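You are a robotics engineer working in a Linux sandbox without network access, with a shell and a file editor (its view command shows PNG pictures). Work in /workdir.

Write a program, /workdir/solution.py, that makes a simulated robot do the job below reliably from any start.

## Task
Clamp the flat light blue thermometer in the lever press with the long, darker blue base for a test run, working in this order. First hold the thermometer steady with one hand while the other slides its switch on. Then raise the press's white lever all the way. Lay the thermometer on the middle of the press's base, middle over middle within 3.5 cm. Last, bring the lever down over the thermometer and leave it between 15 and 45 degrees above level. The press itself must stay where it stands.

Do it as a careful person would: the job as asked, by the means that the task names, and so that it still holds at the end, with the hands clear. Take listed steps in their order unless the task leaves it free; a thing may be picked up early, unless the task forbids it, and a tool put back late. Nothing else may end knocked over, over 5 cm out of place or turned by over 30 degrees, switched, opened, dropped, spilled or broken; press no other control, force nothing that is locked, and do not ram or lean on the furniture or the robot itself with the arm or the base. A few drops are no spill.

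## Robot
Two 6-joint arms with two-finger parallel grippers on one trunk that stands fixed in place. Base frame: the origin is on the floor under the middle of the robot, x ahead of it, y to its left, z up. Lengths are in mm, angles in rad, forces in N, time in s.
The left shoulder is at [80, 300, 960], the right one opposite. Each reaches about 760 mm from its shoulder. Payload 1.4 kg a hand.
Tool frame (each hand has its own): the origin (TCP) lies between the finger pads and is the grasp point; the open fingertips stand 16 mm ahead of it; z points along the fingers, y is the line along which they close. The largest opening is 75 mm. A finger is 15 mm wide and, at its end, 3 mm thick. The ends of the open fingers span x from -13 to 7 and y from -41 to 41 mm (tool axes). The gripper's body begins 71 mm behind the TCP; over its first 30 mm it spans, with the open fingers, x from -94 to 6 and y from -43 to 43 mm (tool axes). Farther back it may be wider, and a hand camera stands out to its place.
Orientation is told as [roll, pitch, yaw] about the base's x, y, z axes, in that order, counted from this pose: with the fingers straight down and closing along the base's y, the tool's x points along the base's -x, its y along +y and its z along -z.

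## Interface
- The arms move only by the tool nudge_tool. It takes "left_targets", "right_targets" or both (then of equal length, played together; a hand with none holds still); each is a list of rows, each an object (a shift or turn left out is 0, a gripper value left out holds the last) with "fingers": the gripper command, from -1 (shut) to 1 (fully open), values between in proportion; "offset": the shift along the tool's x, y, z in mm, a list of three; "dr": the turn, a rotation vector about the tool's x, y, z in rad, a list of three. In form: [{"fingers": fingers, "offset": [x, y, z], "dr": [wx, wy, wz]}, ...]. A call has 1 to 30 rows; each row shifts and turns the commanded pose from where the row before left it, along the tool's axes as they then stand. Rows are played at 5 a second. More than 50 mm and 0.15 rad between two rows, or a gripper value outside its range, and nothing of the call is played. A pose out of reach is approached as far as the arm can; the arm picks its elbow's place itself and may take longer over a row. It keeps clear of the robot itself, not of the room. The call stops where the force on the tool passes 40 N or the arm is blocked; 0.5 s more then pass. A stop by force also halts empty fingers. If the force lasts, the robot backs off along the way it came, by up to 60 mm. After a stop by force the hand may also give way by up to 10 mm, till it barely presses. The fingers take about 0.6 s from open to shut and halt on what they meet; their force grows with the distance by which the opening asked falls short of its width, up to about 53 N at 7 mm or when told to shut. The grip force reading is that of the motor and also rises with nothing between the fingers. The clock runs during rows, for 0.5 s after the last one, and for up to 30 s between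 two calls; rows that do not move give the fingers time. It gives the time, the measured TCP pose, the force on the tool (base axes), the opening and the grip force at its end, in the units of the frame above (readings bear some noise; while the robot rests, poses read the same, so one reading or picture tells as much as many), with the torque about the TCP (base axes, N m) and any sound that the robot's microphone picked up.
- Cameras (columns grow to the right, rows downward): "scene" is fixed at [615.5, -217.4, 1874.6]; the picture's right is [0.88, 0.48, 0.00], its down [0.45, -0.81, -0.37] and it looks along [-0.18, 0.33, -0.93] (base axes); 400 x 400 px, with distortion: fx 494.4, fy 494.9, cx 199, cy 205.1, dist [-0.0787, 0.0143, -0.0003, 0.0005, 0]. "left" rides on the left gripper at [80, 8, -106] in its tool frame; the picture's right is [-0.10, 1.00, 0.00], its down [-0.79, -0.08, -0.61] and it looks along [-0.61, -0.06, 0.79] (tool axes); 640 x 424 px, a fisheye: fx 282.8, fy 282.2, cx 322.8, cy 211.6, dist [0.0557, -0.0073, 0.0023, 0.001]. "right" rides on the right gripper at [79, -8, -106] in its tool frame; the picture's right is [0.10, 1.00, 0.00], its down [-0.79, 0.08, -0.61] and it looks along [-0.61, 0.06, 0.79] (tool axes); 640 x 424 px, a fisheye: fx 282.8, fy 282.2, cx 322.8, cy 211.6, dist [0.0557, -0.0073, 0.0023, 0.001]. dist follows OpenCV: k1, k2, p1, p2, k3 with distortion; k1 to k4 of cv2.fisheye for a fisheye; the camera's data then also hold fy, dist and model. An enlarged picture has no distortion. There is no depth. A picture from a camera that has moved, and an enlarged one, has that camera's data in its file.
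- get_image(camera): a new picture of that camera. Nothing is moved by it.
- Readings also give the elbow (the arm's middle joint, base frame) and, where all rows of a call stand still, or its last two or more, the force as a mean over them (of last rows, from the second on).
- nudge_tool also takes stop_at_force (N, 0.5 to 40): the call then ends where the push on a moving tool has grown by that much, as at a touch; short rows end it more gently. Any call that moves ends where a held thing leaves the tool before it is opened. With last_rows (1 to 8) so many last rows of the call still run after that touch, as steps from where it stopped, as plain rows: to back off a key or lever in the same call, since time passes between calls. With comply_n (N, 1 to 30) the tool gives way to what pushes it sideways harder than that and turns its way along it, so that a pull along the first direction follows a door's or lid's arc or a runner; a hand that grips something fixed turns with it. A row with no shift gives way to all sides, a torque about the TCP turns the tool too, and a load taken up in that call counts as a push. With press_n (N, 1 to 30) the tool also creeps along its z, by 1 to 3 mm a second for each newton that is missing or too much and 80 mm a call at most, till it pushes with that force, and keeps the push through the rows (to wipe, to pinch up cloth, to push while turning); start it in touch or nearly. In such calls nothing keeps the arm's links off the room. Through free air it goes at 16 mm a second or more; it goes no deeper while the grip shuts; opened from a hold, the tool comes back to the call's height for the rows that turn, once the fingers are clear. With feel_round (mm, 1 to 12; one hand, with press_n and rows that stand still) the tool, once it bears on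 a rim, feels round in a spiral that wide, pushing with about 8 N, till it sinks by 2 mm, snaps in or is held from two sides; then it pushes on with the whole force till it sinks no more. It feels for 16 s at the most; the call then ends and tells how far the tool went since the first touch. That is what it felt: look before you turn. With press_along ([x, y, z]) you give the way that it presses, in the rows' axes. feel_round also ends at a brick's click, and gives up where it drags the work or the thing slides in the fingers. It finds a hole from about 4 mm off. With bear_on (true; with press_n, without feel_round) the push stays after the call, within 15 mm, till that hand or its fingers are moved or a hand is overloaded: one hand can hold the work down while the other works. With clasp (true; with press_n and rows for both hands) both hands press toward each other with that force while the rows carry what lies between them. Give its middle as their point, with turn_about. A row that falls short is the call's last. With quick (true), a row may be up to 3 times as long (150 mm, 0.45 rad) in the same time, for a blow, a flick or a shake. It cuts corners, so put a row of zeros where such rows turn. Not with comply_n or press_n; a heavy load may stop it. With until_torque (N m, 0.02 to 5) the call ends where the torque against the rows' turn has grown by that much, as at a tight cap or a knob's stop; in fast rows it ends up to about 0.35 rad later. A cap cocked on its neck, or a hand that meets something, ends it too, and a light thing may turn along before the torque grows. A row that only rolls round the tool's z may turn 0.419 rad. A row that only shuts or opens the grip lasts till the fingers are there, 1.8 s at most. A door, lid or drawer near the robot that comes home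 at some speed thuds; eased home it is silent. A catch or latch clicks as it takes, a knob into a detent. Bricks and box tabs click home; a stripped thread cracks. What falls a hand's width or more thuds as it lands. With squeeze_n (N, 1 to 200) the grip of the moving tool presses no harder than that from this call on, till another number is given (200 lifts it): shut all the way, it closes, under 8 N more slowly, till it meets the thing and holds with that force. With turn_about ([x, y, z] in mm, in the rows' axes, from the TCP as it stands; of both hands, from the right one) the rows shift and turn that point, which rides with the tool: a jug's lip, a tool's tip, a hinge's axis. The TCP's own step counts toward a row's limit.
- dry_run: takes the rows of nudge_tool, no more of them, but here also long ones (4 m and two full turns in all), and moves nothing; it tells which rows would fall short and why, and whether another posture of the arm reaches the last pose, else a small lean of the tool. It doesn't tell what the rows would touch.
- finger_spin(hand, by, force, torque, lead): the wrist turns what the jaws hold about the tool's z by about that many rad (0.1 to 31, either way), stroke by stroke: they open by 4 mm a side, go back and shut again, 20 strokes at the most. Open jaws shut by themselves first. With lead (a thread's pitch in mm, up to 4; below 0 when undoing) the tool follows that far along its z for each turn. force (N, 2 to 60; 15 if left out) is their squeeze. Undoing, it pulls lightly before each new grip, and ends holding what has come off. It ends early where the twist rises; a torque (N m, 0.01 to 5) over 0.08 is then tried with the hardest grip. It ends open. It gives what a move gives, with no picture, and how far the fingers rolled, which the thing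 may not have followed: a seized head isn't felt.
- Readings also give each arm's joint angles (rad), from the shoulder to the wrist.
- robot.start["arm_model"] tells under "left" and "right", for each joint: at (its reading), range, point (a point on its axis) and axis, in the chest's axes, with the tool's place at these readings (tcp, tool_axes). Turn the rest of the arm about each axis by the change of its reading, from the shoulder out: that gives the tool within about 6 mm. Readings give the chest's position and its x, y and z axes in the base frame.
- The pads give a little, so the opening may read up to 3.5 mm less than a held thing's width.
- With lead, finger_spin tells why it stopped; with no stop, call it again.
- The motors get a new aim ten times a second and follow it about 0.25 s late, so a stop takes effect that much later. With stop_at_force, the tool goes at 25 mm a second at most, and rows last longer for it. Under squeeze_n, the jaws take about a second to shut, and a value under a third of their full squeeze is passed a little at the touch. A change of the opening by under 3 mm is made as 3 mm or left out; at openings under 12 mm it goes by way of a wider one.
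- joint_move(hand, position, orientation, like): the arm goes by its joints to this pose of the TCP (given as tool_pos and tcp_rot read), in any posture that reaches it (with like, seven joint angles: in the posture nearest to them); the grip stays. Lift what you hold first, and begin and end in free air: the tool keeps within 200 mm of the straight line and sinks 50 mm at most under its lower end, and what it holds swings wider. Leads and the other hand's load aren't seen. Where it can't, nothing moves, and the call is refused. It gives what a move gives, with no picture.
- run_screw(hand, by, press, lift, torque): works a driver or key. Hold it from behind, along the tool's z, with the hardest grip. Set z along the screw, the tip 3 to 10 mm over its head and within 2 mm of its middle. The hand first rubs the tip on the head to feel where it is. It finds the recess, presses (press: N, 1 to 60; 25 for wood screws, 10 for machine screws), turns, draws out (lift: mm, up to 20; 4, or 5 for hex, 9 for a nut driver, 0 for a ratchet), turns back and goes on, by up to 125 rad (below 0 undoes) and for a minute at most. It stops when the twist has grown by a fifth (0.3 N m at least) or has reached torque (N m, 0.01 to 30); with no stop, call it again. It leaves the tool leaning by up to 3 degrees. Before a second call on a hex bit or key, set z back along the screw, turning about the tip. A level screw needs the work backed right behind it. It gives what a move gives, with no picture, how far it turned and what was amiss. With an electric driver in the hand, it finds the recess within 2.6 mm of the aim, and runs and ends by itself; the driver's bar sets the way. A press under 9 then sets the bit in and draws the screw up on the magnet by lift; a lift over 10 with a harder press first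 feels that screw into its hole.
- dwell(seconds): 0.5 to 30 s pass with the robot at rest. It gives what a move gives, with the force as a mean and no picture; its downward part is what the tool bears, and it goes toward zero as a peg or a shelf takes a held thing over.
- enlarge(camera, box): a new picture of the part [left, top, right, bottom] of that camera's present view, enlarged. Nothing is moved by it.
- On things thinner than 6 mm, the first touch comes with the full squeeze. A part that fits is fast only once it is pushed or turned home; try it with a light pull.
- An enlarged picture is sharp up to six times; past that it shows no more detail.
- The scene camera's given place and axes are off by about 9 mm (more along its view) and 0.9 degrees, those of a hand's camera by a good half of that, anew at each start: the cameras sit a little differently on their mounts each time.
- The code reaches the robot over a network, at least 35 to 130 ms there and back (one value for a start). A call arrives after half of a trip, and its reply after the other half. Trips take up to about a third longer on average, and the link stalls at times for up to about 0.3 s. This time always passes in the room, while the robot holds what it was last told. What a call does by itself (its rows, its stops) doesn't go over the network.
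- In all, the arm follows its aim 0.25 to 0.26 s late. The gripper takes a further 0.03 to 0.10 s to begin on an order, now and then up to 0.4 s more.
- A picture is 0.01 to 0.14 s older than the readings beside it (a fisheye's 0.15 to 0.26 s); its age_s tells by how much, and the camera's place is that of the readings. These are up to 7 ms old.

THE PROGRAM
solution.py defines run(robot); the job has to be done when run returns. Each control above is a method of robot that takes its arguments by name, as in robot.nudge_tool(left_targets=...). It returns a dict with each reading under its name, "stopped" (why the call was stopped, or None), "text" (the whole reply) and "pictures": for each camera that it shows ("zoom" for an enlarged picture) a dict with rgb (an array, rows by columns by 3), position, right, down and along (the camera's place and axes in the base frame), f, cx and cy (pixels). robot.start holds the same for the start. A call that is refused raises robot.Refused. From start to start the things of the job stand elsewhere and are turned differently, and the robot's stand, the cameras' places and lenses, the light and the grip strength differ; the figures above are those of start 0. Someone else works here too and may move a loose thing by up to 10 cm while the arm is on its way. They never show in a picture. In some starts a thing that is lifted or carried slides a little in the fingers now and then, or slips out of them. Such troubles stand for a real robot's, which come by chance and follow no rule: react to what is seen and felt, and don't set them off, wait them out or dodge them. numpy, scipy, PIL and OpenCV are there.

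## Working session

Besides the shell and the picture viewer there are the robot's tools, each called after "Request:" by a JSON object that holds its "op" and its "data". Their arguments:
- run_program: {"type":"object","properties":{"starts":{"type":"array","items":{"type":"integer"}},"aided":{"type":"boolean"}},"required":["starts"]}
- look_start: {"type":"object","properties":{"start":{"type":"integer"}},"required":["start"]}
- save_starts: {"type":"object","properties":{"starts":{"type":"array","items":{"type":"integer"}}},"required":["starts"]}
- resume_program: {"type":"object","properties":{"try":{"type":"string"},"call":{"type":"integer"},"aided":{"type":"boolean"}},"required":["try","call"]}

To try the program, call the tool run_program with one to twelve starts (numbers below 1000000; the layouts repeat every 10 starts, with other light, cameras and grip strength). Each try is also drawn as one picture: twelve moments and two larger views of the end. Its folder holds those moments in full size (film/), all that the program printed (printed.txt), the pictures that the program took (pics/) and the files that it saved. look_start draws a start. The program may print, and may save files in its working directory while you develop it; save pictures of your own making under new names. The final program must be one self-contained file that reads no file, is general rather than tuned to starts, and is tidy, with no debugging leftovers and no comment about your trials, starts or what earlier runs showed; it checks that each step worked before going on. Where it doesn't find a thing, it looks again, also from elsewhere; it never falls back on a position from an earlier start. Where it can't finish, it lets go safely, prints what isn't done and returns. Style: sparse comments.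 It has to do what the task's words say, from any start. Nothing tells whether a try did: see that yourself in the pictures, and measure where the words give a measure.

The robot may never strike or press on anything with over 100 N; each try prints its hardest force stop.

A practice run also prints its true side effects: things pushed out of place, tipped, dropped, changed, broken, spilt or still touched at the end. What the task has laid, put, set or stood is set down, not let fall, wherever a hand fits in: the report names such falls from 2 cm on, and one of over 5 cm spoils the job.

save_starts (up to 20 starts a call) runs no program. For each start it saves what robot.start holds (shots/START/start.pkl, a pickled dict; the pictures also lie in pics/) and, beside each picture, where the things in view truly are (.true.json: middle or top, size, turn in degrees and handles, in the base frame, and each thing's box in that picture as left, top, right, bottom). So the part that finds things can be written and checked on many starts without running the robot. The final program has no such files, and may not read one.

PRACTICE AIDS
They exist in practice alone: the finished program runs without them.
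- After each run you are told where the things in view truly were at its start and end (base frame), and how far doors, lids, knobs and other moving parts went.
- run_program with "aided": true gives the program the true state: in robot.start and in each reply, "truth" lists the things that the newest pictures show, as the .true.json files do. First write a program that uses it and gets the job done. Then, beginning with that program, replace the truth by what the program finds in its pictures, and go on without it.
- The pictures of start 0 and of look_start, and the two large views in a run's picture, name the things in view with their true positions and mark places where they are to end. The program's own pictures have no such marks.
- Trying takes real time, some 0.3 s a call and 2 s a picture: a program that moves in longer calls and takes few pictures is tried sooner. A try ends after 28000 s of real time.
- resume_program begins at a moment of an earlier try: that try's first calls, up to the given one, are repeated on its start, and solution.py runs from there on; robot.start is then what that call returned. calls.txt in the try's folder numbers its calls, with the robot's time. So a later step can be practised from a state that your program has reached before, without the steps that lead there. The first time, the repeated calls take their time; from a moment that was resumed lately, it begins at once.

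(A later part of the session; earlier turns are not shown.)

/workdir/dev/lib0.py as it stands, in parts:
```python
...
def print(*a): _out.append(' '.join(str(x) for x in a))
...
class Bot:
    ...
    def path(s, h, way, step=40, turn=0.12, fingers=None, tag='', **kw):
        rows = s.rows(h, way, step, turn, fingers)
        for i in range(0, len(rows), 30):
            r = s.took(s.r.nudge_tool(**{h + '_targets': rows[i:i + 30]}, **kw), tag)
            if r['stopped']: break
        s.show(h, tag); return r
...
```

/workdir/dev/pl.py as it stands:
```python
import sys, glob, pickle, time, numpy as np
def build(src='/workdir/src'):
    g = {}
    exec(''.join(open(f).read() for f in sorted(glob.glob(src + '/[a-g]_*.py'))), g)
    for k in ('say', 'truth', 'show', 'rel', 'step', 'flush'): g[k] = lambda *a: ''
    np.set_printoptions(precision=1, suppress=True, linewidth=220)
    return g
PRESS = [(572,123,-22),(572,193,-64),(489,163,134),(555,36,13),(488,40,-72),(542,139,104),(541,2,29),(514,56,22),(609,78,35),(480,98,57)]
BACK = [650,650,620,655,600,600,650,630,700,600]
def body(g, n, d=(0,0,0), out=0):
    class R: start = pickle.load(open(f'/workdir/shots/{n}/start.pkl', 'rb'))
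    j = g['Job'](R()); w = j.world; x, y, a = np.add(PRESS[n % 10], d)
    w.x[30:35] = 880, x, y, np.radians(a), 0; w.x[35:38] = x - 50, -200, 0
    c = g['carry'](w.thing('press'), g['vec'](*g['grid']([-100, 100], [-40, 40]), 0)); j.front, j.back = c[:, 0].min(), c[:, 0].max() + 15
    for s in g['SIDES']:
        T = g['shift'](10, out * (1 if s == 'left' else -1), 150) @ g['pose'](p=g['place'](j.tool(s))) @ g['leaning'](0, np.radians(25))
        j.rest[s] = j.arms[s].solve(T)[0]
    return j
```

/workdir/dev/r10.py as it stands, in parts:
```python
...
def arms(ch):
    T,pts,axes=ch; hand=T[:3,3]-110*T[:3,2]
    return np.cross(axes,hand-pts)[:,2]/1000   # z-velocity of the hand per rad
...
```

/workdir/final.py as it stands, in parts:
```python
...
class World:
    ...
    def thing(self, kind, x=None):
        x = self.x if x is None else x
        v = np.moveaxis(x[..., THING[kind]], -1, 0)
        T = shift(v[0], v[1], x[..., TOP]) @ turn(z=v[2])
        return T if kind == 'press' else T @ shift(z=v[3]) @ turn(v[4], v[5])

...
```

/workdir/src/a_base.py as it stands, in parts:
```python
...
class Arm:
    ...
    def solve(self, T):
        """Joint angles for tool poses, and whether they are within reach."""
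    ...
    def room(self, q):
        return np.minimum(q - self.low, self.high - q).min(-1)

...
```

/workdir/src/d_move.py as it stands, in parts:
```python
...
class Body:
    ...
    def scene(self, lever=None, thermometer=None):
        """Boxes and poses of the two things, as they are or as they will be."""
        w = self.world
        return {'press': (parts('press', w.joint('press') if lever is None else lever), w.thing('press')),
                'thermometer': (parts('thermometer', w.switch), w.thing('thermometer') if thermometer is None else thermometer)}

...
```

Request:
{"op": "run_program", "data": {"starts": [300,301,302,303,304,305,306,307,308,309], "aided": false}}

```text
start 300: the program ran to its end; ended at 507 s after 276 calls; force stops 0; side effects: none; picture: runs/036_start300/film.png
truly, at the start (base frame, mm): bath thermometer middle [591.0, -47.0, 891.0], turned -90.0 degrees; bath thermometer switch middle [556.0, -41.0, 907.0], slid to 0.0 (shut 0.0, open 13.0); pill crusher lever middle [577.0, 121.0, 926.0], turned to -0.0 degrees (shut 0.0, open 80.0); pill crusher middle [572.0, 123.0, 910.0], turned -22.0 degrees; brush cup middle [548.0, -530.0, 928.0], turned 0.0 degrees; press-on nail holder middle [678.0, 280.0, 894.0], turned -90.0 degrees; heated hair brush switch middle [698.0, -271.0, 916.0], slid to -0.0 (shut 0.0, open 13.0); powder brush middle [520.0, -650.0, 888.0], turned 0.0 degrees; comb middle [683.0, -450.0, 883.0], turned -90.0 degrees; heat mat middle [698.0, -180.0, 881.0], turned -90.0 degrees; nail lamp start button middle [693.0, 415.0, 968.0], slid to -0.0 (shut 0.0, open 3.0); heated hair brush middle [698.0, -180.0, 901.0], turned -90.0 degrees; left vanity bench cupboard door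 middle [437.0, 380.0, 495.0], turned to 0.0 degrees (shut 0.0, open 94.0); press-on nail holder middle [733.0, 280.0, 894.0], turned -90.0 degrees; powder brush middle [520.0, -685.0, 888.0], turned 0.0 degrees
truly, at the end (base frame, mm): bath thermometer middle [559.0, -58.0, 891.0], turned -168.0 degrees; bath thermometer switch middle [544.0, -26.0, 907.0], slid to 13.0 (shut 0.0, open 13.0); pill crusher lever middle [631.0, 103.0, 1007.0], turned to 79.9 degrees (shut 0.0, open 80.0); pill crusher middle [569.0, 127.0, 910.0], turned -21.0 degrees; brush cup middle [548.0, -530.0, 928.0], turned 0.0 degrees; powder brush middle [520.0, -650.0, 888.0], turned 0.0 degrees; nail lamp start button middle [693.0, 415.0, 968.0], slid to -0.0 (shut 0.0, open 3.0); powder brush middle [520.0, -685.0, 888.0], turned 0.0 degrees; press-on nail holder middle [678.0, 280.0, 894.0], turned -90.0 degrees; comb middle [683.0, -450.0, 883.0], turned -90.0 degrees; heated hair brush switch middle [698.0, -271.0, 916.0], slid to -0.0 (shut 0.0, open 13.0)
truly, parts that move: bath thermometer switch slides from 0 (shut) to 13 (open) mm: 0 at the start, 0 to 13 on the way, 13 at the end; pill crusher lever turns from 0 (shut) to 80 (open) degrees: -0 at the start, -0 to 80 on the way, 79.9 at the end; heated hair brush switch slides from 0 (shut) to 13 (open) mm: -0 at the start, -0 to -0 on the way, -0 at the end; nail lamp start button slides from 0 (shut) to 3 (open) mm: -0 at the start, -0 to -0 on the way, -0 at the end; left vanity bench cupboard door turns from 0 (shut) to 94 (open) degrees: 0 at the start, 0 to 0 on the way, 0 at the end; powder compact lid turns from 0 (shut) to 125 (open) degrees: -0 at the start, -0 to -0 on the way, -0 at the end; make-up mirror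 switch slides from 0 (shut) to 13 (open) mm: 0 at the start, 0 to 0 on the way, 0 at the end; brush washer start button slides from 0 (shut) to 3 (open) mm: -0 at the start, -0 to -0 on the way, -0 at the end
Not done: laying the thermometer on the base, lowering the lever (the thermometer is out of reach).

start 301: the program ran to its end; ended at 651 s after 388 calls; force stops 0; side effects: none; picture: runs/036_start301/film.png
truly, at the start (base frame, mm): bath thermometer middle [540.0, -86.0, 891.0], turned -90.0 degrees; bath thermometer switch middle [505.0, -80.0, 907.0], slid to 0.0 (shut 0.0, open 13.0); pill crusher lever middle [574.0, 188.0, 926.0], turned to -0.0 degrees (shut 0.0, open 80.0); pill crusher middle [572.0, 193.0, 910.0], turned -64.0 degrees; brush cup middle [548.0, -480.0, 928.0], turned 0.0 degrees; powder brush middle [520.0, -600.0, 888.0], turned 0.0 degrees; press-on nail holder middle [678.0, 330.0, 894.0], turned -90.0 degrees; powder brush middle [520.0, -635.0, 888.0], turned 0.0 degrees; comb middle [683.0, -400.0, 883.0], turned -90.0 degrees; heated hair brush switch middle [698.0, -221.0, 916.0], slid to -0.0 (shut 0.0, open 13.0); heat mat middle [698.0, -130.0, 881.0], turned -90.0 degrees; press-on nail holder middle [733.0, 330.0, 894.0], turned -90.0 degrees; nail lamp start button middle [693.0, 465.0, 968.0], slid to -0.0 (shut 0.0, open 3.0); left vanity bench cupboard door middle [437.0, 430.0, 495.0], turned to 0.0 degrees (shut 0.0, open 94.0); heated hair brush middle [698.0, -130.0, 901.0], turned -90.0 degrees
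truly, at the end (base frame, mm): bath thermometer middle [574.0, 210.0, 905.0], turned -84.0 degrees; bath thermometer switch middle [540.0, 199.0, 921.0], slid to 13.0 (shut 0.0, open 13.0); pill crusher lever middle [582.0, 179.0, 970.0], turned to 33.0 degrees (shut 0.0, open 80.0); pill crusher middle [574.0, 193.0, 910.0], turned -63.0 degrees; brush cup middle [548.0, -480.0, 928.0], turned 0.0 degrees; powder brush middle [520.0, -600.0, 888.0], turned 0.0 degrees; powder brush middle [520.0, -635.0, 888.0], turned 0.0 degrees; press-on nail holder middle [678.0, 330.0, 894.0], turned -90.0 degrees; nail lamp start button middle [693.0, 465.0, 968.0], slid to -0.0 (shut 0.0, open 3.0); comb middle [683.0, -400.0, 883.0], turned -90.0 degrees; heated hair brush switch middle [698.0, -221.0, 916.0], slid to -0.0 (shut 0.0, open 13.0)
truly, parts that move: bath thermometer switch slides from 0 (shut) to 13 (open) mm: 0 at the start, 0 to 13 on the way, 13 at the end; pill crusher lever turns from 0 (shut) to 80 (open) degrees: -0 at the start, -0 to 80 on the way, 33 at the end; heated hair brush switch slides from 0 (shut) to 13 (open) mm: -0 at the start, -0 to -0 on the way, -0 at the end; nail lamp start button slides from 0 (shut) to 3 (open) mm: -0 at the start, -0 to -0 on the way, -0 at the end; left vanity bench cupboard door turns from 0 (shut) to 94 (open) degrees: 0 at the start, 0 to 0 on the way, 0 at the end; powder compact lid turns from 0 (shut) to 125 (open) degrees: -0 at the start, -0 to -0 on the way, -0 at the end; make-up mirror switch slides from 0 (shut) to 13 (open) mm: 0 at the start, 0 to 0 on the way, 0 at the end; brush washer start button slides from 0 (shut) to 3 (open) mm: -0 at the start, -0 to -0 on the way, -0 at the end

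start 302: the program ran to its end; ended at 553 s after 307 calls; force stops 0; side effects: none; picture: runs/036_start302/film.png
truly, at the start (base frame, mm): bath thermometer middle [473.0, -78.0, 891.0], turned -90.0 degrees; bath thermometer switch middle [438.0, -72.0, 907.0], slid to 0.0 (shut 0.0, open 13.0); pill crusher lever middle [485.0, 167.0, 926.0], turned to -0.0 degrees (shut 0.0, open 80.0); pill crusher middle [489.0, 163.0, 910.0], turned 134.0 degrees; brush cup middle [498.0, -480.0, 928.0], turned 0.0 degrees; press-on nail holder middle [628.0, 330.0, 894.0], turned -90.0 degrees; powder brush middle [470.0, -600.0, 888.0], turned 0.0 degrees; comb middle [633.0, -400.0, 883.0], turned -90.0 degrees; heated hair brush switch middle [648.0, -221.0, 916.0], slid to -0.0 (shut 0.0, open 13.0); powder brush middle [470.0, -635.0, 888.0], turned 0.0 degrees; press-on nail holder middle [683.0, 330.0, 894.0], turned -90.0 degrees; nail lamp start button middle [643.0, 465.0, 968.0], slid to -0.0 (shut 0.0, open 3.0); heat mat middle [648.0, -130.0, 881.0], turned -90.0 degrees; heated hair brush middle [648.0, -130.0, 901.0], turned -90.0 degrees; left vanity bench cupboard door middle [387.0, 430.0, 495.0], turned to 0.0 degrees (shut 0.0, open 94.0); nail lamp middle [673.0, 510.0, 922.0], turned -90.0 degrees
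truly, at the end (base frame, mm): bath thermometer middle [500.0, 154.0, 905.0], turned 124.0 degrees; bath thermometer switch middle [525.0, 179.0, 921.0], slid to 13.0 (shut 0.0, open 13.0); pill crusher lever middle [476.0, 177.0, 970.0], turned to 33.2 degrees (shut 0.0, open 80.0); pill crusher middle [488.0, 165.0, 910.0], turned 135.0 degrees; brush cup middle [498.0, -480.0, 928.0], turned 0.0 degrees; powder brush middle [470.0, -600.0, 888.0], turned 0.0 degrees; powder brush middle [470.0, -635.0, 888.0], turned 0.0 degrees; press-on nail holder middle [628.0, 330.0, 894.0], turned -90.0 degrees; nail lamp start button middle [643.0, 465.0, 968.0], slid to -0.0 (shut 0.0, open 3.0); comb middle [633.0, -400.0, 883.0], turned -90.0 degrees; press-on nail holder middle [683.0, 330.0, 894.0], turned -90.0 degrees; heated hair brush switch middle [648.0, -221.0, 916.0], slid to -0.0 (shut 0.0, open 13.0); nail lamp middle [673.0, 510.0, 922.0], turned -90.0 degrees; nail polish cap middle [646.0, 665.0, 936.0], turned -63.0 degrees; heat mat middle [648.0, -130.0, 881.0], turned -90.0 degrees
truly, parts that move: bath thermometer switch slides from 0 (shut) to 13 (open) mm: 0 at the start, 0 to 13 on the way, 13 at the end; pill crusher lever turns from 0 (shut) to 80 (open) degrees: -0 at the start, -0 to 79.8 on the way, 33.2 at the end; heated hair brush switch slides from 0 (shut) to 13 (open) mm: -0 at the start, -0 to -0 on the way, -0 at the end; nail lamp start button slides from 0 (shut) to 3 (open) mm: -0 at the start, -0 to -0 on the way, -0 at the end; left vanity bench cupboard door turns from 0 (shut) to 94 (open) degrees: 0 at the start, 0 to 0 on the way, 0 at the end; powder compact lid turns from 0 (shut) to 125 (open) degrees: -0 at the start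, -0 to -0 on the way, -0 at the end; make-up mirror switch slides from 0 (shut) to 13 (open) mm: 0 at the start, 0 to 0 on the way, 0 at the end; brush washer start button slides from 0 (shut) to 3 (open) mm: -0 at the start, -0 to -0 on the way, -0 at the end

start 303: the program ran to its end; ended at 584 s after 331 calls; force stops 0; side effects: none; picture: runs/036_start303/film.png
truly, at the start (base frame, mm): bath thermometer middle [559.0, -109.0, 891.0], turned -90.0 degrees; bath thermometer switch middle [524.0, -103.0, 907.0], slid to 0.0 (shut 0.0, open 13.0); pill crusher lever middle [560.0, 37.0, 926.0], turned to -0.0 degrees (shut 0.0, open 80.0); pill crusher middle [555.0, 36.0, 910.0], turned 13.0 degrees; press-on nail holder middle [728.0, 230.0, 894.0], turned -90.0 degrees; brush cup middle [598.0, -580.0, 928.0], turned 0.0 degrees; heated hair brush switch middle [748.0, -321.0, 916.0], slid to -0.0 (shut 0.0, open 13.0); heat mat middle [748.0, -230.0, 881.0], turned -90.0 degrees; nail lamp start button middle [743.0, 365.0, 968.0], slid to -0.0 (shut 0.0, open 3.0); heated hair brush middle [748.0, -230.0, 901.0], turned -90.0 degrees; comb middle [733.0, -500.0, 883.0], turned -90.0 degrees; press-on nail holder middle [783.0, 230.0, 894.0], turned -90.0 degrees; left vanity bench cupboard door middle [487.0, 330.0, 495.0], turned to 0.0 degrees (shut 0.0, open 94.0); nail lamp middle [773.0, 410.0, 922.0], turned -90.0 degrees; powder brush middle [570.0, -700.0, 888.0], turned 0.0 degrees; right vanity bench cupboard door middle [487.0, -130.0, 495.0], turned to 0.0 degrees (shut 0.0, open 94.0)
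truly, at the end (base frame, mm): bath thermometer middle [543.0, 32.0, 905.0], turned -146.0 degrees; bath thermometer switch middle [518.0, 57.0, 921.0], slid to 13.0 (shut 0.0, open 13.0); pill crusher lever middle [573.0, 39.0, 970.0], turned to 33.0 degrees (shut 0.0, open 80.0); pill crusher middle [557.0, 35.0, 910.0], turned 14.0 degrees; brush cup middle [598.0, -580.0, 928.0], turned 0.0 degrees; nail lamp start button middle [743.0, 365.0, 968.0], slid to -0.0 (shut 0.0, open 3.0); heated hair brush switch middle [748.0, -321.0, 916.0], slid to -0.0 (shut 0.0, open 13.0); press-on nail holder middle [728.0, 230.0, 894.0], turned -90.0 degrees; powder brush middle [570.0, -700.0, 888.0], turned 0.0 degrees; comb middle [733.0, -500.0, 883.0], turned -90.0 degrees; nail lamp middle [773.0, 410.0, 922.0], turned -90.0 degrees; nail polish cap middle [746.0, 565.0, 936.0], turned -63.0 degrees; nail polish bottle middle [746.0, 565.0, 905.0], turned -63.0 degrees; heat mat middle [748.0, -230.0, 881.0], turned -90.0 degrees; powder brush middle [570.0, -735.0, 888.0], turned 0.0 degrees; heated hair brush middle [748.0, -230.0, 901.0], turned -90.0 degrees
truly, parts that move: bath thermometer switch slides from 0 (shut) to 13 (open) mm: 0 at the start, 0 to 13 on the way, 13 at the end; pill crusher lever turns from 0 (shut) to 80 (open) degrees: -0 at the start, -0 to 80 on the way, 33 at the end; heated hair brush switch slides from 0 (shut) to 13 (open) mm: -0 at the start, -0 to -0 on the way, -0 at the end; nail lamp start button slides from 0 (shut) to 3 (open) mm: -0 at the start, -0 to -0 on the way, -0 at the end; left vanity bench cupboard door turns from 0 (shut) to 94 (open) degrees: 0 at the start, 0 to 0 on the way, 0 at the end; right vanity bench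 cupboard door turns from 0 (shut) to 94 (open) degrees: 0 at the start, 0 to 0 on the way, 0 at the end; powder compact lid turns from 0 (shut) to 125 (open) degrees: -0 at the start, -0 to -0 on the way, -0 at the end; felt bit turns from 0 (shut) to 360 (open) degrees: -0 at the start, -0 to -0 on the way, -0 at the end

start 304: the program ran to its end; ended at 522 s after 278 calls; force stops 0; side effects: none; picture: runs/036_start304/film.png
truly, at the start (base frame, mm): bath thermometer middle [505.0, -115.0, 891.0], turned -90.0 degrees; bath thermometer switch middle [470.0, -109.0, 907.0], slid to 0.0 (shut 0.0, open 13.0); pill crusher lever middle [490.0, 35.0, 926.0], turned to -0.0 degrees (shut 0.0, open 80.0); pill crusher middle [488.0, 40.0, 910.0], turned -72.0 degrees; brush cup middle [498.0, -480.0, 928.0], turned 0.0 degrees; press-on nail holder middle [628.0, 330.0, 894.0], turned -90.0 degrees; powder brush middle [470.0, -600.0, 888.0], turned 0.0 degrees; comb middle [633.0, -400.0, 883.0], turned -90.0 degrees; heated hair brush switch middle [648.0, -221.0, 916.0], slid to -0.0 (shut 0.0, open 13.0); powder brush middle [470.0, -635.0, 888.0], turned 0.0 degrees; press-on nail holder middle [683.0, 330.0, 894.0], turned -90.0 degrees; nail lamp start button middle [643.0, 465.0, 968.0], slid to -0.0 (shut 0.0, open 3.0); heat mat middle [648.0, -130.0, 881.0], turned -90.0 degrees; heated hair brush middle [648.0, -130.0, 901.0], turned -90.0 degrees; left vanity bench cupboard door middle [387.0, 430.0, 495.0], turned to 0.0 degrees (shut 0.0, open 94.0); nail lamp middle [673.0, 510.0, 922.0], turned -90.0 degrees
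truly, at the end (base frame, mm): bath thermometer middle [485.0, 54.0, 905.0], turned -83.0 degrees; bath thermometer switch middle [451.0, 43.0, 921.0], slid to 13.0 (shut 0.0, open 13.0); pill crusher lever middle [493.0, 26.0, 967.0], turned to 31.2 degrees (shut 0.0, open 80.0); pill crusher middle [489.0, 40.0, 910.0], turned -73.0 degrees; brush cup middle [498.0, -480.0, 928.0], turned 0.0 degrees; powder brush middle [470.0, -600.0, 888.0], turned 0.0 degrees; powder brush middle [470.0, -635.0, 888.0], turned 0.0 degrees; press-on nail holder middle [628.0, 330.0, 894.0], turned -90.0 degrees; nail lamp start button middle [643.0, 465.0, 968.0], slid to -0.0 (shut 0.0, open 3.0); comb middle [633.0, -400.0, 883.0], turned -90.0 degrees; press-on nail holder middle [683.0, 330.0, 894.0], turned -90.0 degrees; heated hair brush switch middle [648.0, -221.0, 916.0], slid to -0.0 (shut 0.0, open 13.0); nail lamp middle [673.0, 510.0, 922.0], turned -90.0 degrees
truly, parts that move: bath thermometer switch slides from 0 (shut) to 13 (open) mm: 0 at the start, 0 to 13 on the way, 13 at the end; pill crusher lever turns from 0 (shut) to 80 (open) degrees: -0 at the start, -0 to 80 on the way, 31.2 at the end; heated hair brush switch slides from 0 (shut) to 13 (open) mm: -0 at the start, -0 to -0 on the way, -0 at the end; nail lamp start button slides from 0 (shut) to 3 (open) mm: -0 at the start, -0 to -0 on the way, -0 at the end; left vanity bench cupboard door turns from 0 (shut) to 94 (open) degrees: 0 at the start, 0 to 0 on the way, 0 at the end; powder compact lid turns from 0 (shut) to 125 (open) degrees: -0 at the start, -0 to -0 on the way, -0 at the end; brush washer start button slides from 0 (shut) to 3 (open) mm: -0 at the start, -0 to -0 on the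 way, -0 at the end; felt bit turns from 0 (shut) to 360 (open) degrees: -0 at the start, -0 to -0 on the way, -0 at the end

start 305: the program ran to its end; ended at 619 s after 362 calls; force stops 0; side effects: none; picture: runs/036_start305/film.png
truly, at the start (base frame, mm): bath thermometer middle [545.0, -128.0, 891.0], turned -90.0 degrees; bath thermometer switch middle [510.0, -122.0, 907.0], slid to 0.0 (shut 0.0, open 13.0); pill crusher lever middle [541.0, 144.0, 926.0], turned to -0.0 degrees (shut 0.0, open 80.0); pill crusher middle [542.0, 139.0, 910.0], turned 104.0 degrees; brush cup middle [498.0, -480.0, 928.0], turned 0.0 degrees; press-on nail holder middle [628.0, 330.0, 894.0], turned -90.0 degrees; powder brush middle [470.0, -600.0, 888.0], turned 0.0 degrees; comb middle [633.0, -400.0, 883.0], turned -90.0 degrees; heated hair brush switch middle [648.0, -221.0, 916.0], slid to -0.0 (shut 0.0, open 13.0); powder brush middle [470.0, -635.0, 888.0], turned 0.0 degrees; press-on nail holder middle [683.0, 330.0, 894.0], turned -90.0 degrees; heat mat middle [648.0, -130.0, 881.0], turned -90.0 degrees; nail lamp start button middle [643.0, 465.0, 968.0], slid to -0.0 (shut 0.0, open 3.0); heated hair brush middle [648.0, -130.0, 901.0], turned -90.0 degrees; left vanity bench cupboard door middle [387.0, 430.0, 495.0], turned to 0.0 degrees (shut 0.0, open 94.0); nail lamp middle [673.0, 510.0, 922.0], turned -90.0 degrees
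truly, at the end (base frame, mm): bath thermometer middle [541.0, 135.0, 905.0], turned -64.0 degrees; bath thermometer switch middle [513.0, 113.0, 921.0], slid to 13.0 (shut 0.0, open 13.0); pill crusher lever middle [534.0, 161.0, 967.0], turned to 30.5 degrees (shut 0.0, open 80.0); pill crusher middle [538.0, 147.0, 910.0], turned 107.0 degrees; brush cup middle [498.0, -480.0, 928.0], turned 0.0 degrees; powder brush middle [470.0, -600.0, 888.0], turned 0.0 degrees; powder brush middle [470.0, -635.0, 888.0], turned 0.0 degrees; comb middle [633.0, -400.0, 883.0], turned -90.0 degrees; nail lamp start button middle [643.0, 465.0, 968.0], slid to -0.0 (shut 0.0, open 3.0); press-on nail holder middle [628.0, 330.0, 894.0], turned -90.0 degrees; heated hair brush switch middle [648.0, -221.0, 916.0], slid to -0.0 (shut 0.0, open 13.0); press-on nail holder middle [683.0, 330.0, 894.0], turned -90.0 degrees; nail lamp middle [673.0, 510.0, 922.0], turned -90.0 degrees; heat mat middle [648.0, -130.0, 881.0], turned -90.0 degrees; heated hair brush middle [648.0, -130.0, 901.0], turned -90.0 degrees
truly, parts that move: bath thermometer switch slides from 0 (shut) to 13 (open) mm: 0 at the start, 0 to 13 on the way, 13 at the end; pill crusher lever turns from 0 (shut) to 80 (open) degrees: -0 at the start, -0 to 80 on the way, 30.5 at the end; heated hair brush switch slides from 0 (shut) to 13 (open) mm: -0 at the start, -0 to -0 on the way, -0 at the end; nail lamp start button slides from 0 (shut) to 3 (open) mm: -0 at the start, -0 to -0 on the way, -0 at the end; left vanity bench cupboard door turns from 0 (shut) to 94 (open) degrees: 0 at the start, 0 to 0 on the way, 0 at the end; powder compact lid turns from 0 (shut) to 125 (open) degrees: -0 at the start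, -0 to -0 on the way, -0 at the end; brush washer start button slides from 0 (shut) to 3 (open) mm: -0 at the start, -0 to -0 on the way, -0 at the end; felt bit turns from 0 (shut) to 360 (open) degrees: -0 at the start, -0 to -0 on the way, -0 at the end

start 306: the program ran to its end; ended at 546 s after 308 calls; force stops 0; side effects: none; picture: runs/036_start306/film.png
truly, at the start (base frame, mm): bath thermometer middle [535.0, -257.0, 891.0], turned -90.0 degrees; bath thermometer switch middle [500.0, -251.0, 907.0], slid to 0.0 (shut 0.0, open 13.0); pill crusher lever middle [546.0, 5.0, 926.0], turned to -0.0 degrees (shut 0.0, open 80.0); pill crusher middle [541.0, 2.0, 910.0], turned 29.0 degrees; brush cup middle [548.0, -580.0, 928.0], turned 0.0 degrees; press-on nail holder middle [678.0, 230.0, 894.0], turned -90.0 degrees; heated hair brush switch middle [698.0, -321.0, 916.0], slid to -0.0 (shut 0.0, open 13.0); heat mat middle [698.0, -230.0, 881.0], turned -90.0 degrees; nail lamp start button middle [693.0, 365.0, 968.0], slid to -0.0 (shut 0.0, open 3.0); heated hair brush middle [698.0, -230.0, 901.0], turned -90.0 degrees; left vanity bench cupboard door middle [437.0, 330.0, 495.0], turned to 0.0 degrees (shut 0.0, open 94.0); comb middle [683.0, -500.0, 883.0], turned -90.0 degrees; press-on nail holder middle [733.0, 230.0, 894.0], turned -90.0 degrees; powder brush middle [520.0, -700.0, 888.0], turned 0.0 degrees; nail lamp middle [723.0, 410.0, 922.0], turned -90.0 degrees; right vanity bench cupboard door middle [437.0, -130.0, 495.0], turned to 0.0 degrees (shut 0.0, open 94.0)
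truly, at the end (base frame, mm): bath thermometer middle [520.0, -10.0, 905.0], turned 176.0 degrees; bath thermometer switch middle [515.0, 25.0, 921.0], slid to 13.0 (shut 0.0, open 13.0); pill crusher lever middle [554.0, 8.0, 967.0], turned to 31.1 degrees (shut 0.0, open 80.0); pill crusher middle [541.0, 1.0, 910.0], turned 28.0 degrees; brush cup middle [548.0, -580.0, 928.0], turned 0.0 degrees; nail lamp start button middle [693.0, 365.0, 968.0], slid to -0.0 (shut 0.0, open 3.0); powder brush middle [520.0, -700.0, 888.0], turned 0.0 degrees; heated hair brush switch middle [698.0, -321.0, 916.0], slid to -0.0 (shut 0.0, open 13.0); comb middle [683.0, -500.0, 883.0], turned -90.0 degrees; press-on nail holder middle [678.0, 230.0, 894.0], turned -90.0 degrees; powder brush middle [520.0, -735.0, 888.0], turned 0.0 degrees; nail lamp middle [723.0, 410.0, 922.0], turned -90.0 degrees; nail polish cap middle [696.0, 565.0, 936.0], turned -63.0 degrees; heat mat middle [698.0, -230.0, 881.0], turned -90.0 degrees; heated hair brush middle [698.0, -230.0, 901.0], turned -90.0 degrees
truly, parts that move: bath thermometer switch slides from 0 (shut) to 13 (open) mm: 0 at the start, 0 to 13 on the way, 13 at the end; pill crusher lever turns from 0 (shut) to 80 (open) degrees: -0 at the start, -0 to 79.9 on the way, 31.1 at the end; heated hair brush switch slides from 0 (shut) to 13 (open) mm: -0 at the start, -0 to -0 on the way, -0 at the end; nail lamp start button slides from 0 (shut) to 3 (open) mm: -0 at the start, -0 to -0 on the way, -0 at the end; left vanity bench cupboard door turns from 0 (shut) to 94 (open) degrees: 0 at the start, 0 to 0 on the way, 0 at the end; right vanity bench cupboard door turns from 0 (shut) to 94 (open) degrees: 0 at the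 start, 0 to 0 on the way, 0 at the end; powder compact lid turns from 0 (shut) to 125 (open) degrees: -0 at the start, -0 to -0 on the way, -0 at the end; brush washer start button slides from 0 (shut) to 3 (open) mm: -0 at the start, -0 to -0 on the way, -0 at the end

start 307: the program ran to its end; ended at 696 s after 355 calls; force stops 0; side effects: none; picture: runs/036_start307/film.png
truly, at the start (base frame, mm): bath thermometer middle [545.0, -65.0, 891.0], turned -90.0 degrees; bath thermometer switch middle [510.0, -59.0, 907.0], slid to 0.0 (shut 0.0, open 13.0); pill crusher lever middle [519.0, 58.0, 926.0], turned to -0.0 degrees (shut 0.0, open 80.0); pill crusher middle [514.0, 56.0, 910.0], turned 22.0 degrees; brush cup middle [548.0, -530.0, 928.0], turned 0.0 degrees; press-on nail holder middle [678.0, 280.0, 894.0], turned -90.0 degrees; heated hair brush switch middle [698.0, -271.0, 916.0], slid to -0.0 (shut 0.0, open 13.0); powder brush middle [520.0, -650.0, 888.0], turned 0.0 degrees; comb middle [683.0, -450.0, 883.0], turned -90.0 degrees; heat mat middle [698.0, -180.0, 881.0], turned -90.0 degrees; nail lamp start button middle [693.0, 415.0, 968.0], slid to -0.0 (shut 0.0, open 3.0); heated hair brush middle [698.0, -180.0, 901.0], turned -90.0 degrees; left vanity bench cupboard door middle [437.0, 380.0, 495.0], turned to 0.0 degrees (shut 0.0, open 94.0); powder brush middle [520.0, -685.0, 888.0], turned 0.0 degrees; press-on nail holder middle [733.0, 280.0, 894.0], turned -90.0 degrees
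truly, at the end (base frame, mm): bath thermometer middle [499.0, 53.0, 905.0], turned -7.0 degrees; bath thermometer switch middle [501.0, 17.0, 921.0], slid to 13.0 (shut 0.0, open 13.0); pill crusher lever middle [530.0, 63.0, 967.0], turned to 31.1 degrees (shut 0.0, open 80.0); pill crusher middle [516.0, 58.0, 910.0], turned 22.0 degrees; brush cup middle [548.0, -530.0, 928.0], turned 0.0 degrees; powder brush middle [520.0, -650.0, 888.0], turned 0.0 degrees; powder brush middle [520.0, -685.0, 888.0], turned 0.0 degrees; comb middle [683.0, -450.0, 883.0], turned -90.0 degrees; nail lamp start button middle [693.0, 415.0, 968.0], slid to -0.0 (shut 0.0, open 3.0); heated hair brush switch middle [698.0, -271.0, 916.0], slid to -0.0 (shut 0.0, open 13.0); press-on nail holder middle [678.0, 280.0, 894.0], turned -90.0 degrees; heat mat middle [698.0, -180.0, 881.0], turned -90.0 degrees; heated hair brush middle [698.0, -180.0, 901.0], turned -90.0 degrees; nail lamp middle [723.0, 460.0, 922.0], turned -90.0 degrees
truly, parts that move: bath thermometer switch slides from 0 (shut) to 13 (open) mm: 0 at the start, 0 to 13 on the way, 13 at the end; pill crusher lever turns from 0 (shut) to 80 (open) degrees: -0 at the start, -0 to 80 on the way, 31.1 at the end; heated hair brush switch slides from 0 (shut) to 13 (open) mm: -0 at the start, -0 to -0 on the way, -0 at the end; nail lamp start button slides from 0 (shut) to 3 (open) mm: -0 at the start, -0 to -0 on the way, -0 at the end; left vanity bench cupboard door turns from 0 (shut) to 94 (open) degrees: 0 at the start, 0 to 0 on the way, 0 at the end; powder compact lid turns from 0 (shut) to 125 (open) degrees: -0 at the start, -0 to -0 on the way, -0 at the end; felt bit turns from 0 (shut) to 360 (open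) degrees: -0 at the start, -0 to -0 on the way, -0 at the end; brush washer start button slides from 0 (shut) to 3 (open) mm: -0 at the start, -0 to -0 on the way, -0 at the end

start 308: the program ran to its end; ended at 553 s after 326 calls; force stops 0; side effects: none; picture: runs/036_start308/film.png
truly, at the start (base frame, mm): bath thermometer middle [628.0, -113.0, 891.0], turned -90.0 degrees; bath thermometer switch middle [593.0, -107.0, 907.0], slid to 0.0 (shut 0.0, open 13.0); pill crusher lever middle [614.0, 81.0, 926.0], turned to -0.0 degrees (shut 0.0, open 80.0); pill crusher middle [609.0, 78.0, 910.0], turned 35.0 degrees; brush cup middle [598.0, -530.0, 928.0], turned 0.0 degrees; press-on nail holder middle [728.0, 280.0, 894.0], turned -90.0 degrees; heated hair brush switch middle [748.0, -271.0, 916.0], slid to -0.0 (shut 0.0, open 13.0); comb middle [733.0, -450.0, 883.0], turned -90.0 degrees; heat mat middle [748.0, -180.0, 881.0], turned -90.0 degrees; nail lamp start button middle [743.0, 415.0, 968.0], slid to -0.0 (shut 0.0, open 3.0); powder brush middle [570.0, -650.0, 888.0], turned 0.0 degrees; heated hair brush middle [748.0, -180.0, 901.0], turned -90.0 degrees; press-on nail holder middle [783.0, 280.0, 894.0], turned -90.0 degrees; left vanity bench cupboard door middle [487.0, 380.0, 495.0], turned to 0.0 degrees (shut 0.0, open 94.0); powder brush middle [570.0, -685.0, 888.0], turned 0.0 degrees; nail lamp middle [773.0, 460.0, 922.0], turned -90.0 degrees
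truly, at the end (base frame, mm): bath thermometer middle [598.0, 74.0, 905.0], turned -146.0 degrees; bath thermometer switch middle [572.0, 99.0, 921.0], slid to 13.0 (shut 0.0, open 13.0); pill crusher lever middle [625.0, 88.0, 970.0], turned to 33.6 degrees (shut 0.0, open 80.0); pill crusher middle [611.0, 78.0, 910.0], turned 34.0 degrees; brush cup middle [598.0, -530.0, 928.0], turned 0.0 degrees; nail lamp start button middle [743.0, 415.0, 968.0], slid to -0.0 (shut 0.0, open 3.0); powder brush middle [570.0, -650.0, 888.0], turned 0.0 degrees; press-on nail holder middle [728.0, 280.0, 894.0], turned -90.0 degrees; comb middle [733.0, -450.0, 883.0], turned -90.0 degrees; powder brush middle [570.0, -685.0, 888.0], turned 0.0 degrees; heated hair brush switch middle [748.0, -271.0, 916.0], slid to -0.0 (shut 0.0, open 13.0); nail lamp middle [773.0, 460.0, 922.0], turned -90.0 degrees; press-on nail holder middle [783.0, 280.0, 894.0], turned -90.0 degrees; nail polish cap middle [746.0, 615.0, 936.0], turned -63.0 degrees; heat mat middle [748.0, -180.0, 881.0], turned -90.0 degrees; heated hair brush middle [748.0, -180.0, 901.0], turned -90.0 degrees
truly, parts that move: bath thermometer switch slides from 0 (shut) to 13 (open) mm: 0 at the start, 0 to 13 on the way, 13 at the end; pill crusher lever turns from 0 (shut) to 80 (open) degrees: -0 at the start, -0 to 80 on the way, 33.6 at the end; heated hair brush switch slides from 0 (shut) to 13 (open) mm: -0 at the start, -0 to -0 on the way, -0 at the end; nail lamp start button slides from 0 (shut) to 3 (open) mm: -0 at the start, -0 to -0 on the way, -0 at the end; left vanity bench cupboard door turns from 0 (shut) to 94 (open) degrees: 0 at the start, 0 to 0 on the way, 0 at the end; powder compact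 lid turns from 0 (shut) to 125 (open) degrees: -0 at the start, -0 to -0 on the way, -0 at the end; make-up mirror switch slides from 0 (shut) to 13 (open) mm: 0 at the start, 0 to 0 on the way, 0 at the end; brush washer start button slides from 0 (shut) to 3 (open) mm: -0 at the start, -0 to -0 on the way, -0 at the end

start 309: the program ran to its end; ended at 566 s after 296 calls; force stops 0; side effects: none; picture: runs/036_start309/film.png
truly, at the start (base frame, mm): bath thermometer middle [445.0, -59.0, 891.0], turned -90.0 degrees; bath thermometer switch middle [410.0, -53.0, 907.0], slid to 0.0 (shut 0.0, open 13.0); pill crusher lever middle [483.0, 103.0, 926.0], turned to -0.0 degrees (shut 0.0, open 80.0); pill crusher middle [480.0, 98.0, 910.0], turned 57.0 degrees; press-on nail holder middle [628.0, 230.0, 894.0], turned -90.0 degrees; heated hair brush switch middle [648.0, -321.0, 916.0], slid to -0.0 (shut 0.0, open 13.0); brush cup middle [498.0, -580.0, 928.0], turned 0.0 degrees; heat mat middle [648.0, -230.0, 881.0], turned -90.0 degrees; heated hair brush middle [648.0, -230.0, 901.0], turned -90.0 degrees; nail lamp start button middle [643.0, 365.0, 968.0], slid to -0.0 (shut 0.0, open 3.0); press-on nail holder middle [683.0, 230.0, 894.0], turned -90.0 degrees; comb middle [633.0, -500.0, 883.0], turned -90.0 degrees; nail lamp middle [673.0, 410.0, 922.0], turned -90.0 degrees; left vanity bench cupboard door middle [387.0, 330.0, 495.0], turned to 0.0 degrees (shut 0.0, open 94.0); powder brush middle [470.0, -700.0, 888.0], turned 0.0 degrees; nail polish bottle middle [646.0, 565.0, 905.0], turned -63.0 degrees
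truly, at the end (base frame, mm): bath thermometer middle [474.0, 89.0, 905.0], turned -113.0 degrees; bath thermometer switch middle [439.0, 97.0, 921.0], slid to 13.0 (shut 0.0, open 13.0); pill crusher lever middle [489.0, 114.0, 968.0], turned to 31.9 degrees (shut 0.0, open 80.0); pill crusher middle [481.0, 101.0, 910.0], turned 56.0 degrees; brush cup middle [498.0, -580.0, 928.0], turned 0.0 degrees; nail lamp start button middle [643.0, 365.0, 968.0], slid to -0.0 (shut 0.0, open 3.0); comb middle [633.0, -500.0, 883.0], turned -90.0 degrees; heat mat middle [648.0, -230.0, 881.0], turned -90.0 degrees; heated hair brush middle [648.0, -230.0, 901.0], turned -90.0 degrees; press-on nail holder middle [628.0, 230.0, 894.0], turned -90.0 degrees; powder brush middle [470.0, -700.0, 888.0], turned 0.0 degrees; nail lamp middle [673.0, 410.0, 922.0], turned -90.0 degrees; nail polish cap middle [646.0, 565.0, 936.0], turned -63.0 degrees; nail polish bottle middle [646.0, 565.0, 905.0], turned -63.0 degrees; powder brush middle [470.0, -735.0, 888.0], turned 0.0 degrees; nail polish cap middle [658.0, 610.0, 936.0], turned -72.0 degrees
truly, parts that move: bath thermometer switch slides from 0 (shut) to 13 (open) mm: 0 at the start, 0 to 13 on the way, 13 at the end; pill crusher lever turns from 0 (shut) to 80 (open) degrees: -0 at the start, -0 to 80 on the way, 31.9 at the end; heated hair brush switch slides from 0 (shut) to 13 (open) mm: -0 at the start, -0 to -0 on the way, -0 at the end; nail lamp start button slides from 0 (shut) to 3 (open) mm: -0 at the start, -0 to -0 on the way, -0 at the end; left vanity bench cupboard door turns from 0 (shut) to 94 (open) degrees: 0 at the start, 0 to 0 on the way, 0 at the end; powder compact lid turns from 0 (shut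) to 125 (open) degrees: -0 at the start, -0 to -0 on the way, -0 at the end; make-up mirror switch slides from 0 (shut) to 13 (open) mm: 0 at the start, 0 to 0 on the way, 0 at the end; brush washer start button slides from 0 (shut) to 3 (open) mm: -0 at the start, -0 to -0 on the way, -0 at the end
```

View /workdir/runs/036_start300/film.png

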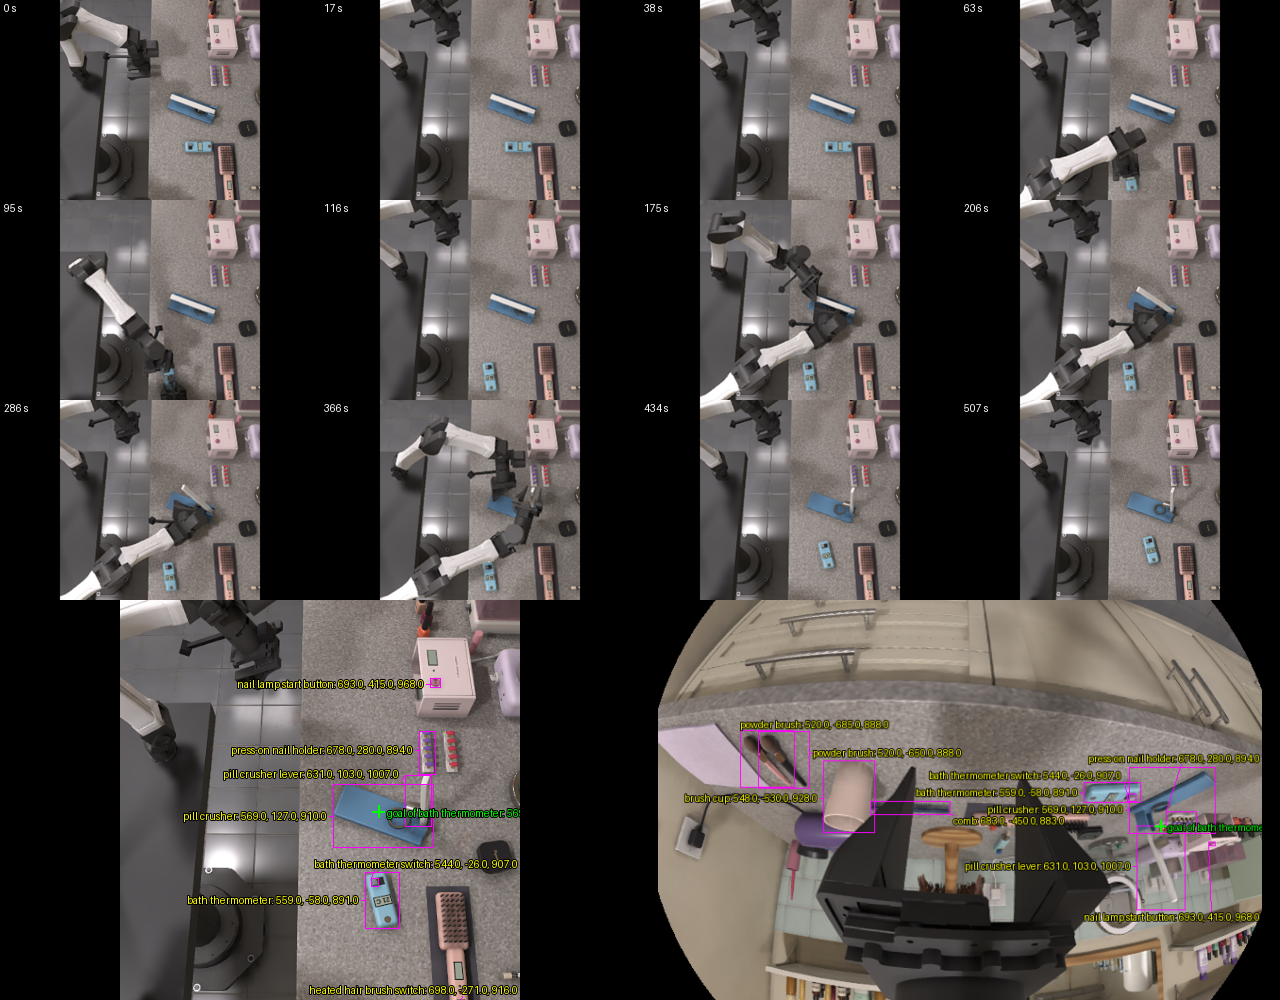

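```bash
cd /workdir && tail -75 runs/036_start300/calls.txt | cut -c1-110; ls runs/036_start300/pics | tail -8
```

```text
202 375.5 s nudge_tool
203 377.2 s nudge_tool
204 379.9 s nudge_tool
205 380.0 s enlarge
206 380.9 s enlarge
207 386.7 s nudge_tool
208 390.5 s nudge_tool
209 390.6 s get_image
210 392.1 s nudge_tool
211 392.2 s get_image
212 393.6 s nudge_tool
213 394.4 s nudge_tool
214 395.2 s nudge_tool
215 395.3 s get_image
216 398.2 s nudge_tool
217 400.8 s nudge_tool
218 400.9 s get_image
219 401.9 s nudge_tool
220 402.7 s nudge_tool
221 403.6 s nudge_tool
222 404.4 s nudge_tool
223 405.2 s nudge_tool
224 406.8 s nudge_tool
225 408.4 s nudge_tool
226 409.6 s nudge_tool
227 409.8 s get_image
228 413.6 s nudge_tool
229 413.8 s enlarge
230 414.7 s enlarge
231 420.5 s nudge_tool
232 424.7 s nudge_tool
233 424.8 s get_image
234 426.1 s nudge_tool
235 426.2 s get_image
236 427.8 s nudge_tool
237 429.2 s nudge_tool
238 433.9 s nudge_tool
239 434.7 s joint_move
240 434.8 s enlarge
241 435.8 s enlarge
242 443.3 s nudge_tool
243 443.4 s get_image
244 444.5 s nudge_tool
245 445.6 s nudge_tool
246 446.4 s nudge_tool
247 447.2 s nudge_tool
248 448.0 s nudge_tool
249 448.9 s nudge_tool
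250 449.7 s nudge_tool
251 449.8 s get_image
252 453.9 s nudge_tool
253 455.1 s nudge_tool
254 456.9 s nudge_tool
255 458.1 s nudge_tool
256 461.6 s nudge_tool
257 461.7 s enlarge
258 462.6 s enlarge
259 466.5 s enlarge
260 467.4 s enlarge
261 471.4 s enlarge
262 472.4 s enlarge
263 476.3 s enlarge
264 477.2 s enlarge
265 481.3 s enlarge
266 482.3 s enlarge
267 486.2 s enlarge
268 487.1 s enlarge
269 491.1 s enlarge
270 492.0 s enlarge
271 496.0 s enlarge
272 496.9 s enlarge
273 501.1 s enlarge
274 502.0 s enlarge
275 505.9 s enlarge
276 506.7 s enlarge
308_zoom.json
308_zoom.png
309_zoom.json
309_zoom.png
310_zoom.json
310_zoom.png
311_zoom.json
311_zoom.png
```

```bash
cd /workdir && cat > /tmp/t3.py <<'EOF'
import sys; sys.path.insert(0,'/workdir/dev')
from pl import *
g=build(); cw=g['carry_way']; calls=[]
def spy(body,side,G,start,goal):
    r=cw(body,side,G,start,goal); calls.append((side,g['place'](goal).round(),round(np.degrees(g['heading'](goal))),r is not None)); return r
g['carry_way']=spy
for d in [(0,0),(10,0),(-10,0),(18,-4),(10,8),(0,-10)]:
  for ch in (27,18):
    g['CARRY_HEIGHT']=ch
    j=body(g,0,(-3+d[0],4+d[1],1)); w=j.world; w.x[34]=np.radians(80); w.x[35:38]=559+d[0],-58+d[1],np.radians(-78); w.switch=13
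    j.bare=np.ones(g['MAP'][0].shape,bool); calls.clear()
    try: side,G,X=g['plan_leg'](j,*g['beds'](j)); print(d,ch,len(calls),side,g['place'](X),np.array(g['plan_leg'].info))
    except g['Failed'] as e: print(d,ch,'FAIL',len(calls),calls[:3],calls[-2:])
EOF
OMP_NUM_THREADS=1 python /tmp/t3.py
```

```text
(0, 0) 27 1 left [553.  133.1 894. ] [10.2  4.   3.7  0.4  1. ]
(0, 0) 18 1 left [553.  133.1 894. ] [10.2  4.   3.7  0.4  1. ]
(10, 0) 27 1 left [640.3 297.  880. ] [14.9  3.7  3.2  5.8  0. ]
(10, 0) 18 1 left [640.3 297.  880. ] [14.9  3.7  3.2  5.8  0. ]
(-10, 0) 27 1 right [488.3 -66.  880. ] [9.  1.2 1.  4.8 0. ]
(-10, 0) 18 1 right [488.3 -66.  880. ] [9.  1.2 1.  4.8 0. ]
(18, -4) 27 FAIL 0 [] []
(18, -4) 18 FAIL 0 [] []
(10, 8) 27 1 left [530.3 -66.  880. ] [14.7  3.6  3.2  5.8  0. ]
(10, 8) 18 1 left [530.3 -66.  880. ] [14.7  3.6  3.2  5.8  0. ]
(0, -10) 27 1 right [498.3 -66.  880. ] [10.   1.6  1.   5.4  0. ]
(0, -10) 18 1 right [498.3 -66.  880. ] [10.   1.6  1.   5.4  0. ]<string>:1062: RuntimeWarning: overflow encountered in multiply
```

```bash
cd /workdir && cat > /tmp/t4.py <<'EOF'
import sys; sys.path.insert(0,'/workdir/dev')
from pl import *
g=build()
for d in [(0,0),(10,0),(18,-4),(25,0)]:
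    j=body(g,0,(-3+d[0],4+d[1],1)); w=j.world; w.x[34]=np.radians(80); w.x[35:38]=559+d[0],-58+d[1],np.radians(-78); w.switch=13
    j.bare=np.ones(g['MAP'][0].shape,bool)
    goals,gc=g['beds'](j); spots,sc=g['work_spots'](j); grips=g['grasps']()
    X=np.concatenate([w.thing('thermometer')[None],goals,spots])
    for s in g['SIDES']:
        q,c=g['reach'](j,s,X,grips,60); f=np.isfinite(c)
        print(d,s,'start',f[0].sum(),'beds',f[1:37].sum(),'flat',f[1:37][gc<7].sum(),'spots',f[37:].any(1).sum(),'/',len(spots),'start&spot',(f[0]&f[37:]).any(1).sum(),'bed&spot',(f[1:37].any(0)&f[37:]).any(1).sum())
        T=X[0]@grips[0]; a=j.arms[s]; q,ok=a.solve(T); ok2=a.solve(g['shift'](z=36)@T)[1]; room=j.room(s,q,60,{'press':j.scene()['press']},touch=['counter'])
        print('    start: solve',ok.sum(),'hover',(ok&ok2).sum(),'elbow',(ok&ok2&(q[:,2]>.25)).sum(),'room',np.sort(room[ok&ok2])[-6:])
EOF
OMP_NUM_THREADS=1 python /tmp/t4.py
```

```text
(0, 0) left start 2 beds 408 flat 68 spots 753 / 1850 start&spot 210 bed&spot 714
    start: solve 7 hover 5 elbow 5 room [-12.4  -9.8  -3.6   4.2   4.2]
(0, 0) right start 7 beds 28 flat 14 spots 1296 / 1850 start&spot 545 bed&spot 1136
    start: solve 25 hover 10 elbow 10 room [4.2 4.2 8.2 8.2 8.2 8.2]
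(10, 0) left start 1 beds 393 flat 59 spots 713 / 1850 start&spot 176 bed&spot 669
    start: solve 6 hover 4 elbow 4 room [-12.4  -9.8  -3.6   4.2]
(10, 0) right start 0 beds 21 flat 11 spots 1254 / 1850 start&spot 0 bed&spot 1072
    start: solve 17 hover 1 elbow 1 room [-16.5]
(18, -4) left start 0 beds 376 flat 47 spots 672 / 1846 start&spot 0 bed&spot 638
    start: solve 4 hover 2 elbow 2 room [-9.8 -3.6]
(18, -4) right start 0 beds 16 flat 9 spots 1210 / 1846 start&spot 0 bed&spot 1002
    start: solve 3 hover 0 elbow 0 room []
(25, 0) left start 0 beds 367 flat 45 spots 646 / 1850 start&spot 0 bed&spot 606
    start: solve 4 hover 2 elbow 2 room [-9.8 -3.6]
(25, 0) right start 0 beds 9 flat 6 spots 1200 / 1850 start&spot 0 bed&spot 988
    start: solve 0 hover 0 elbow 0 room []<string>:1062: RuntimeWarning: overflow encountered in multiply
```

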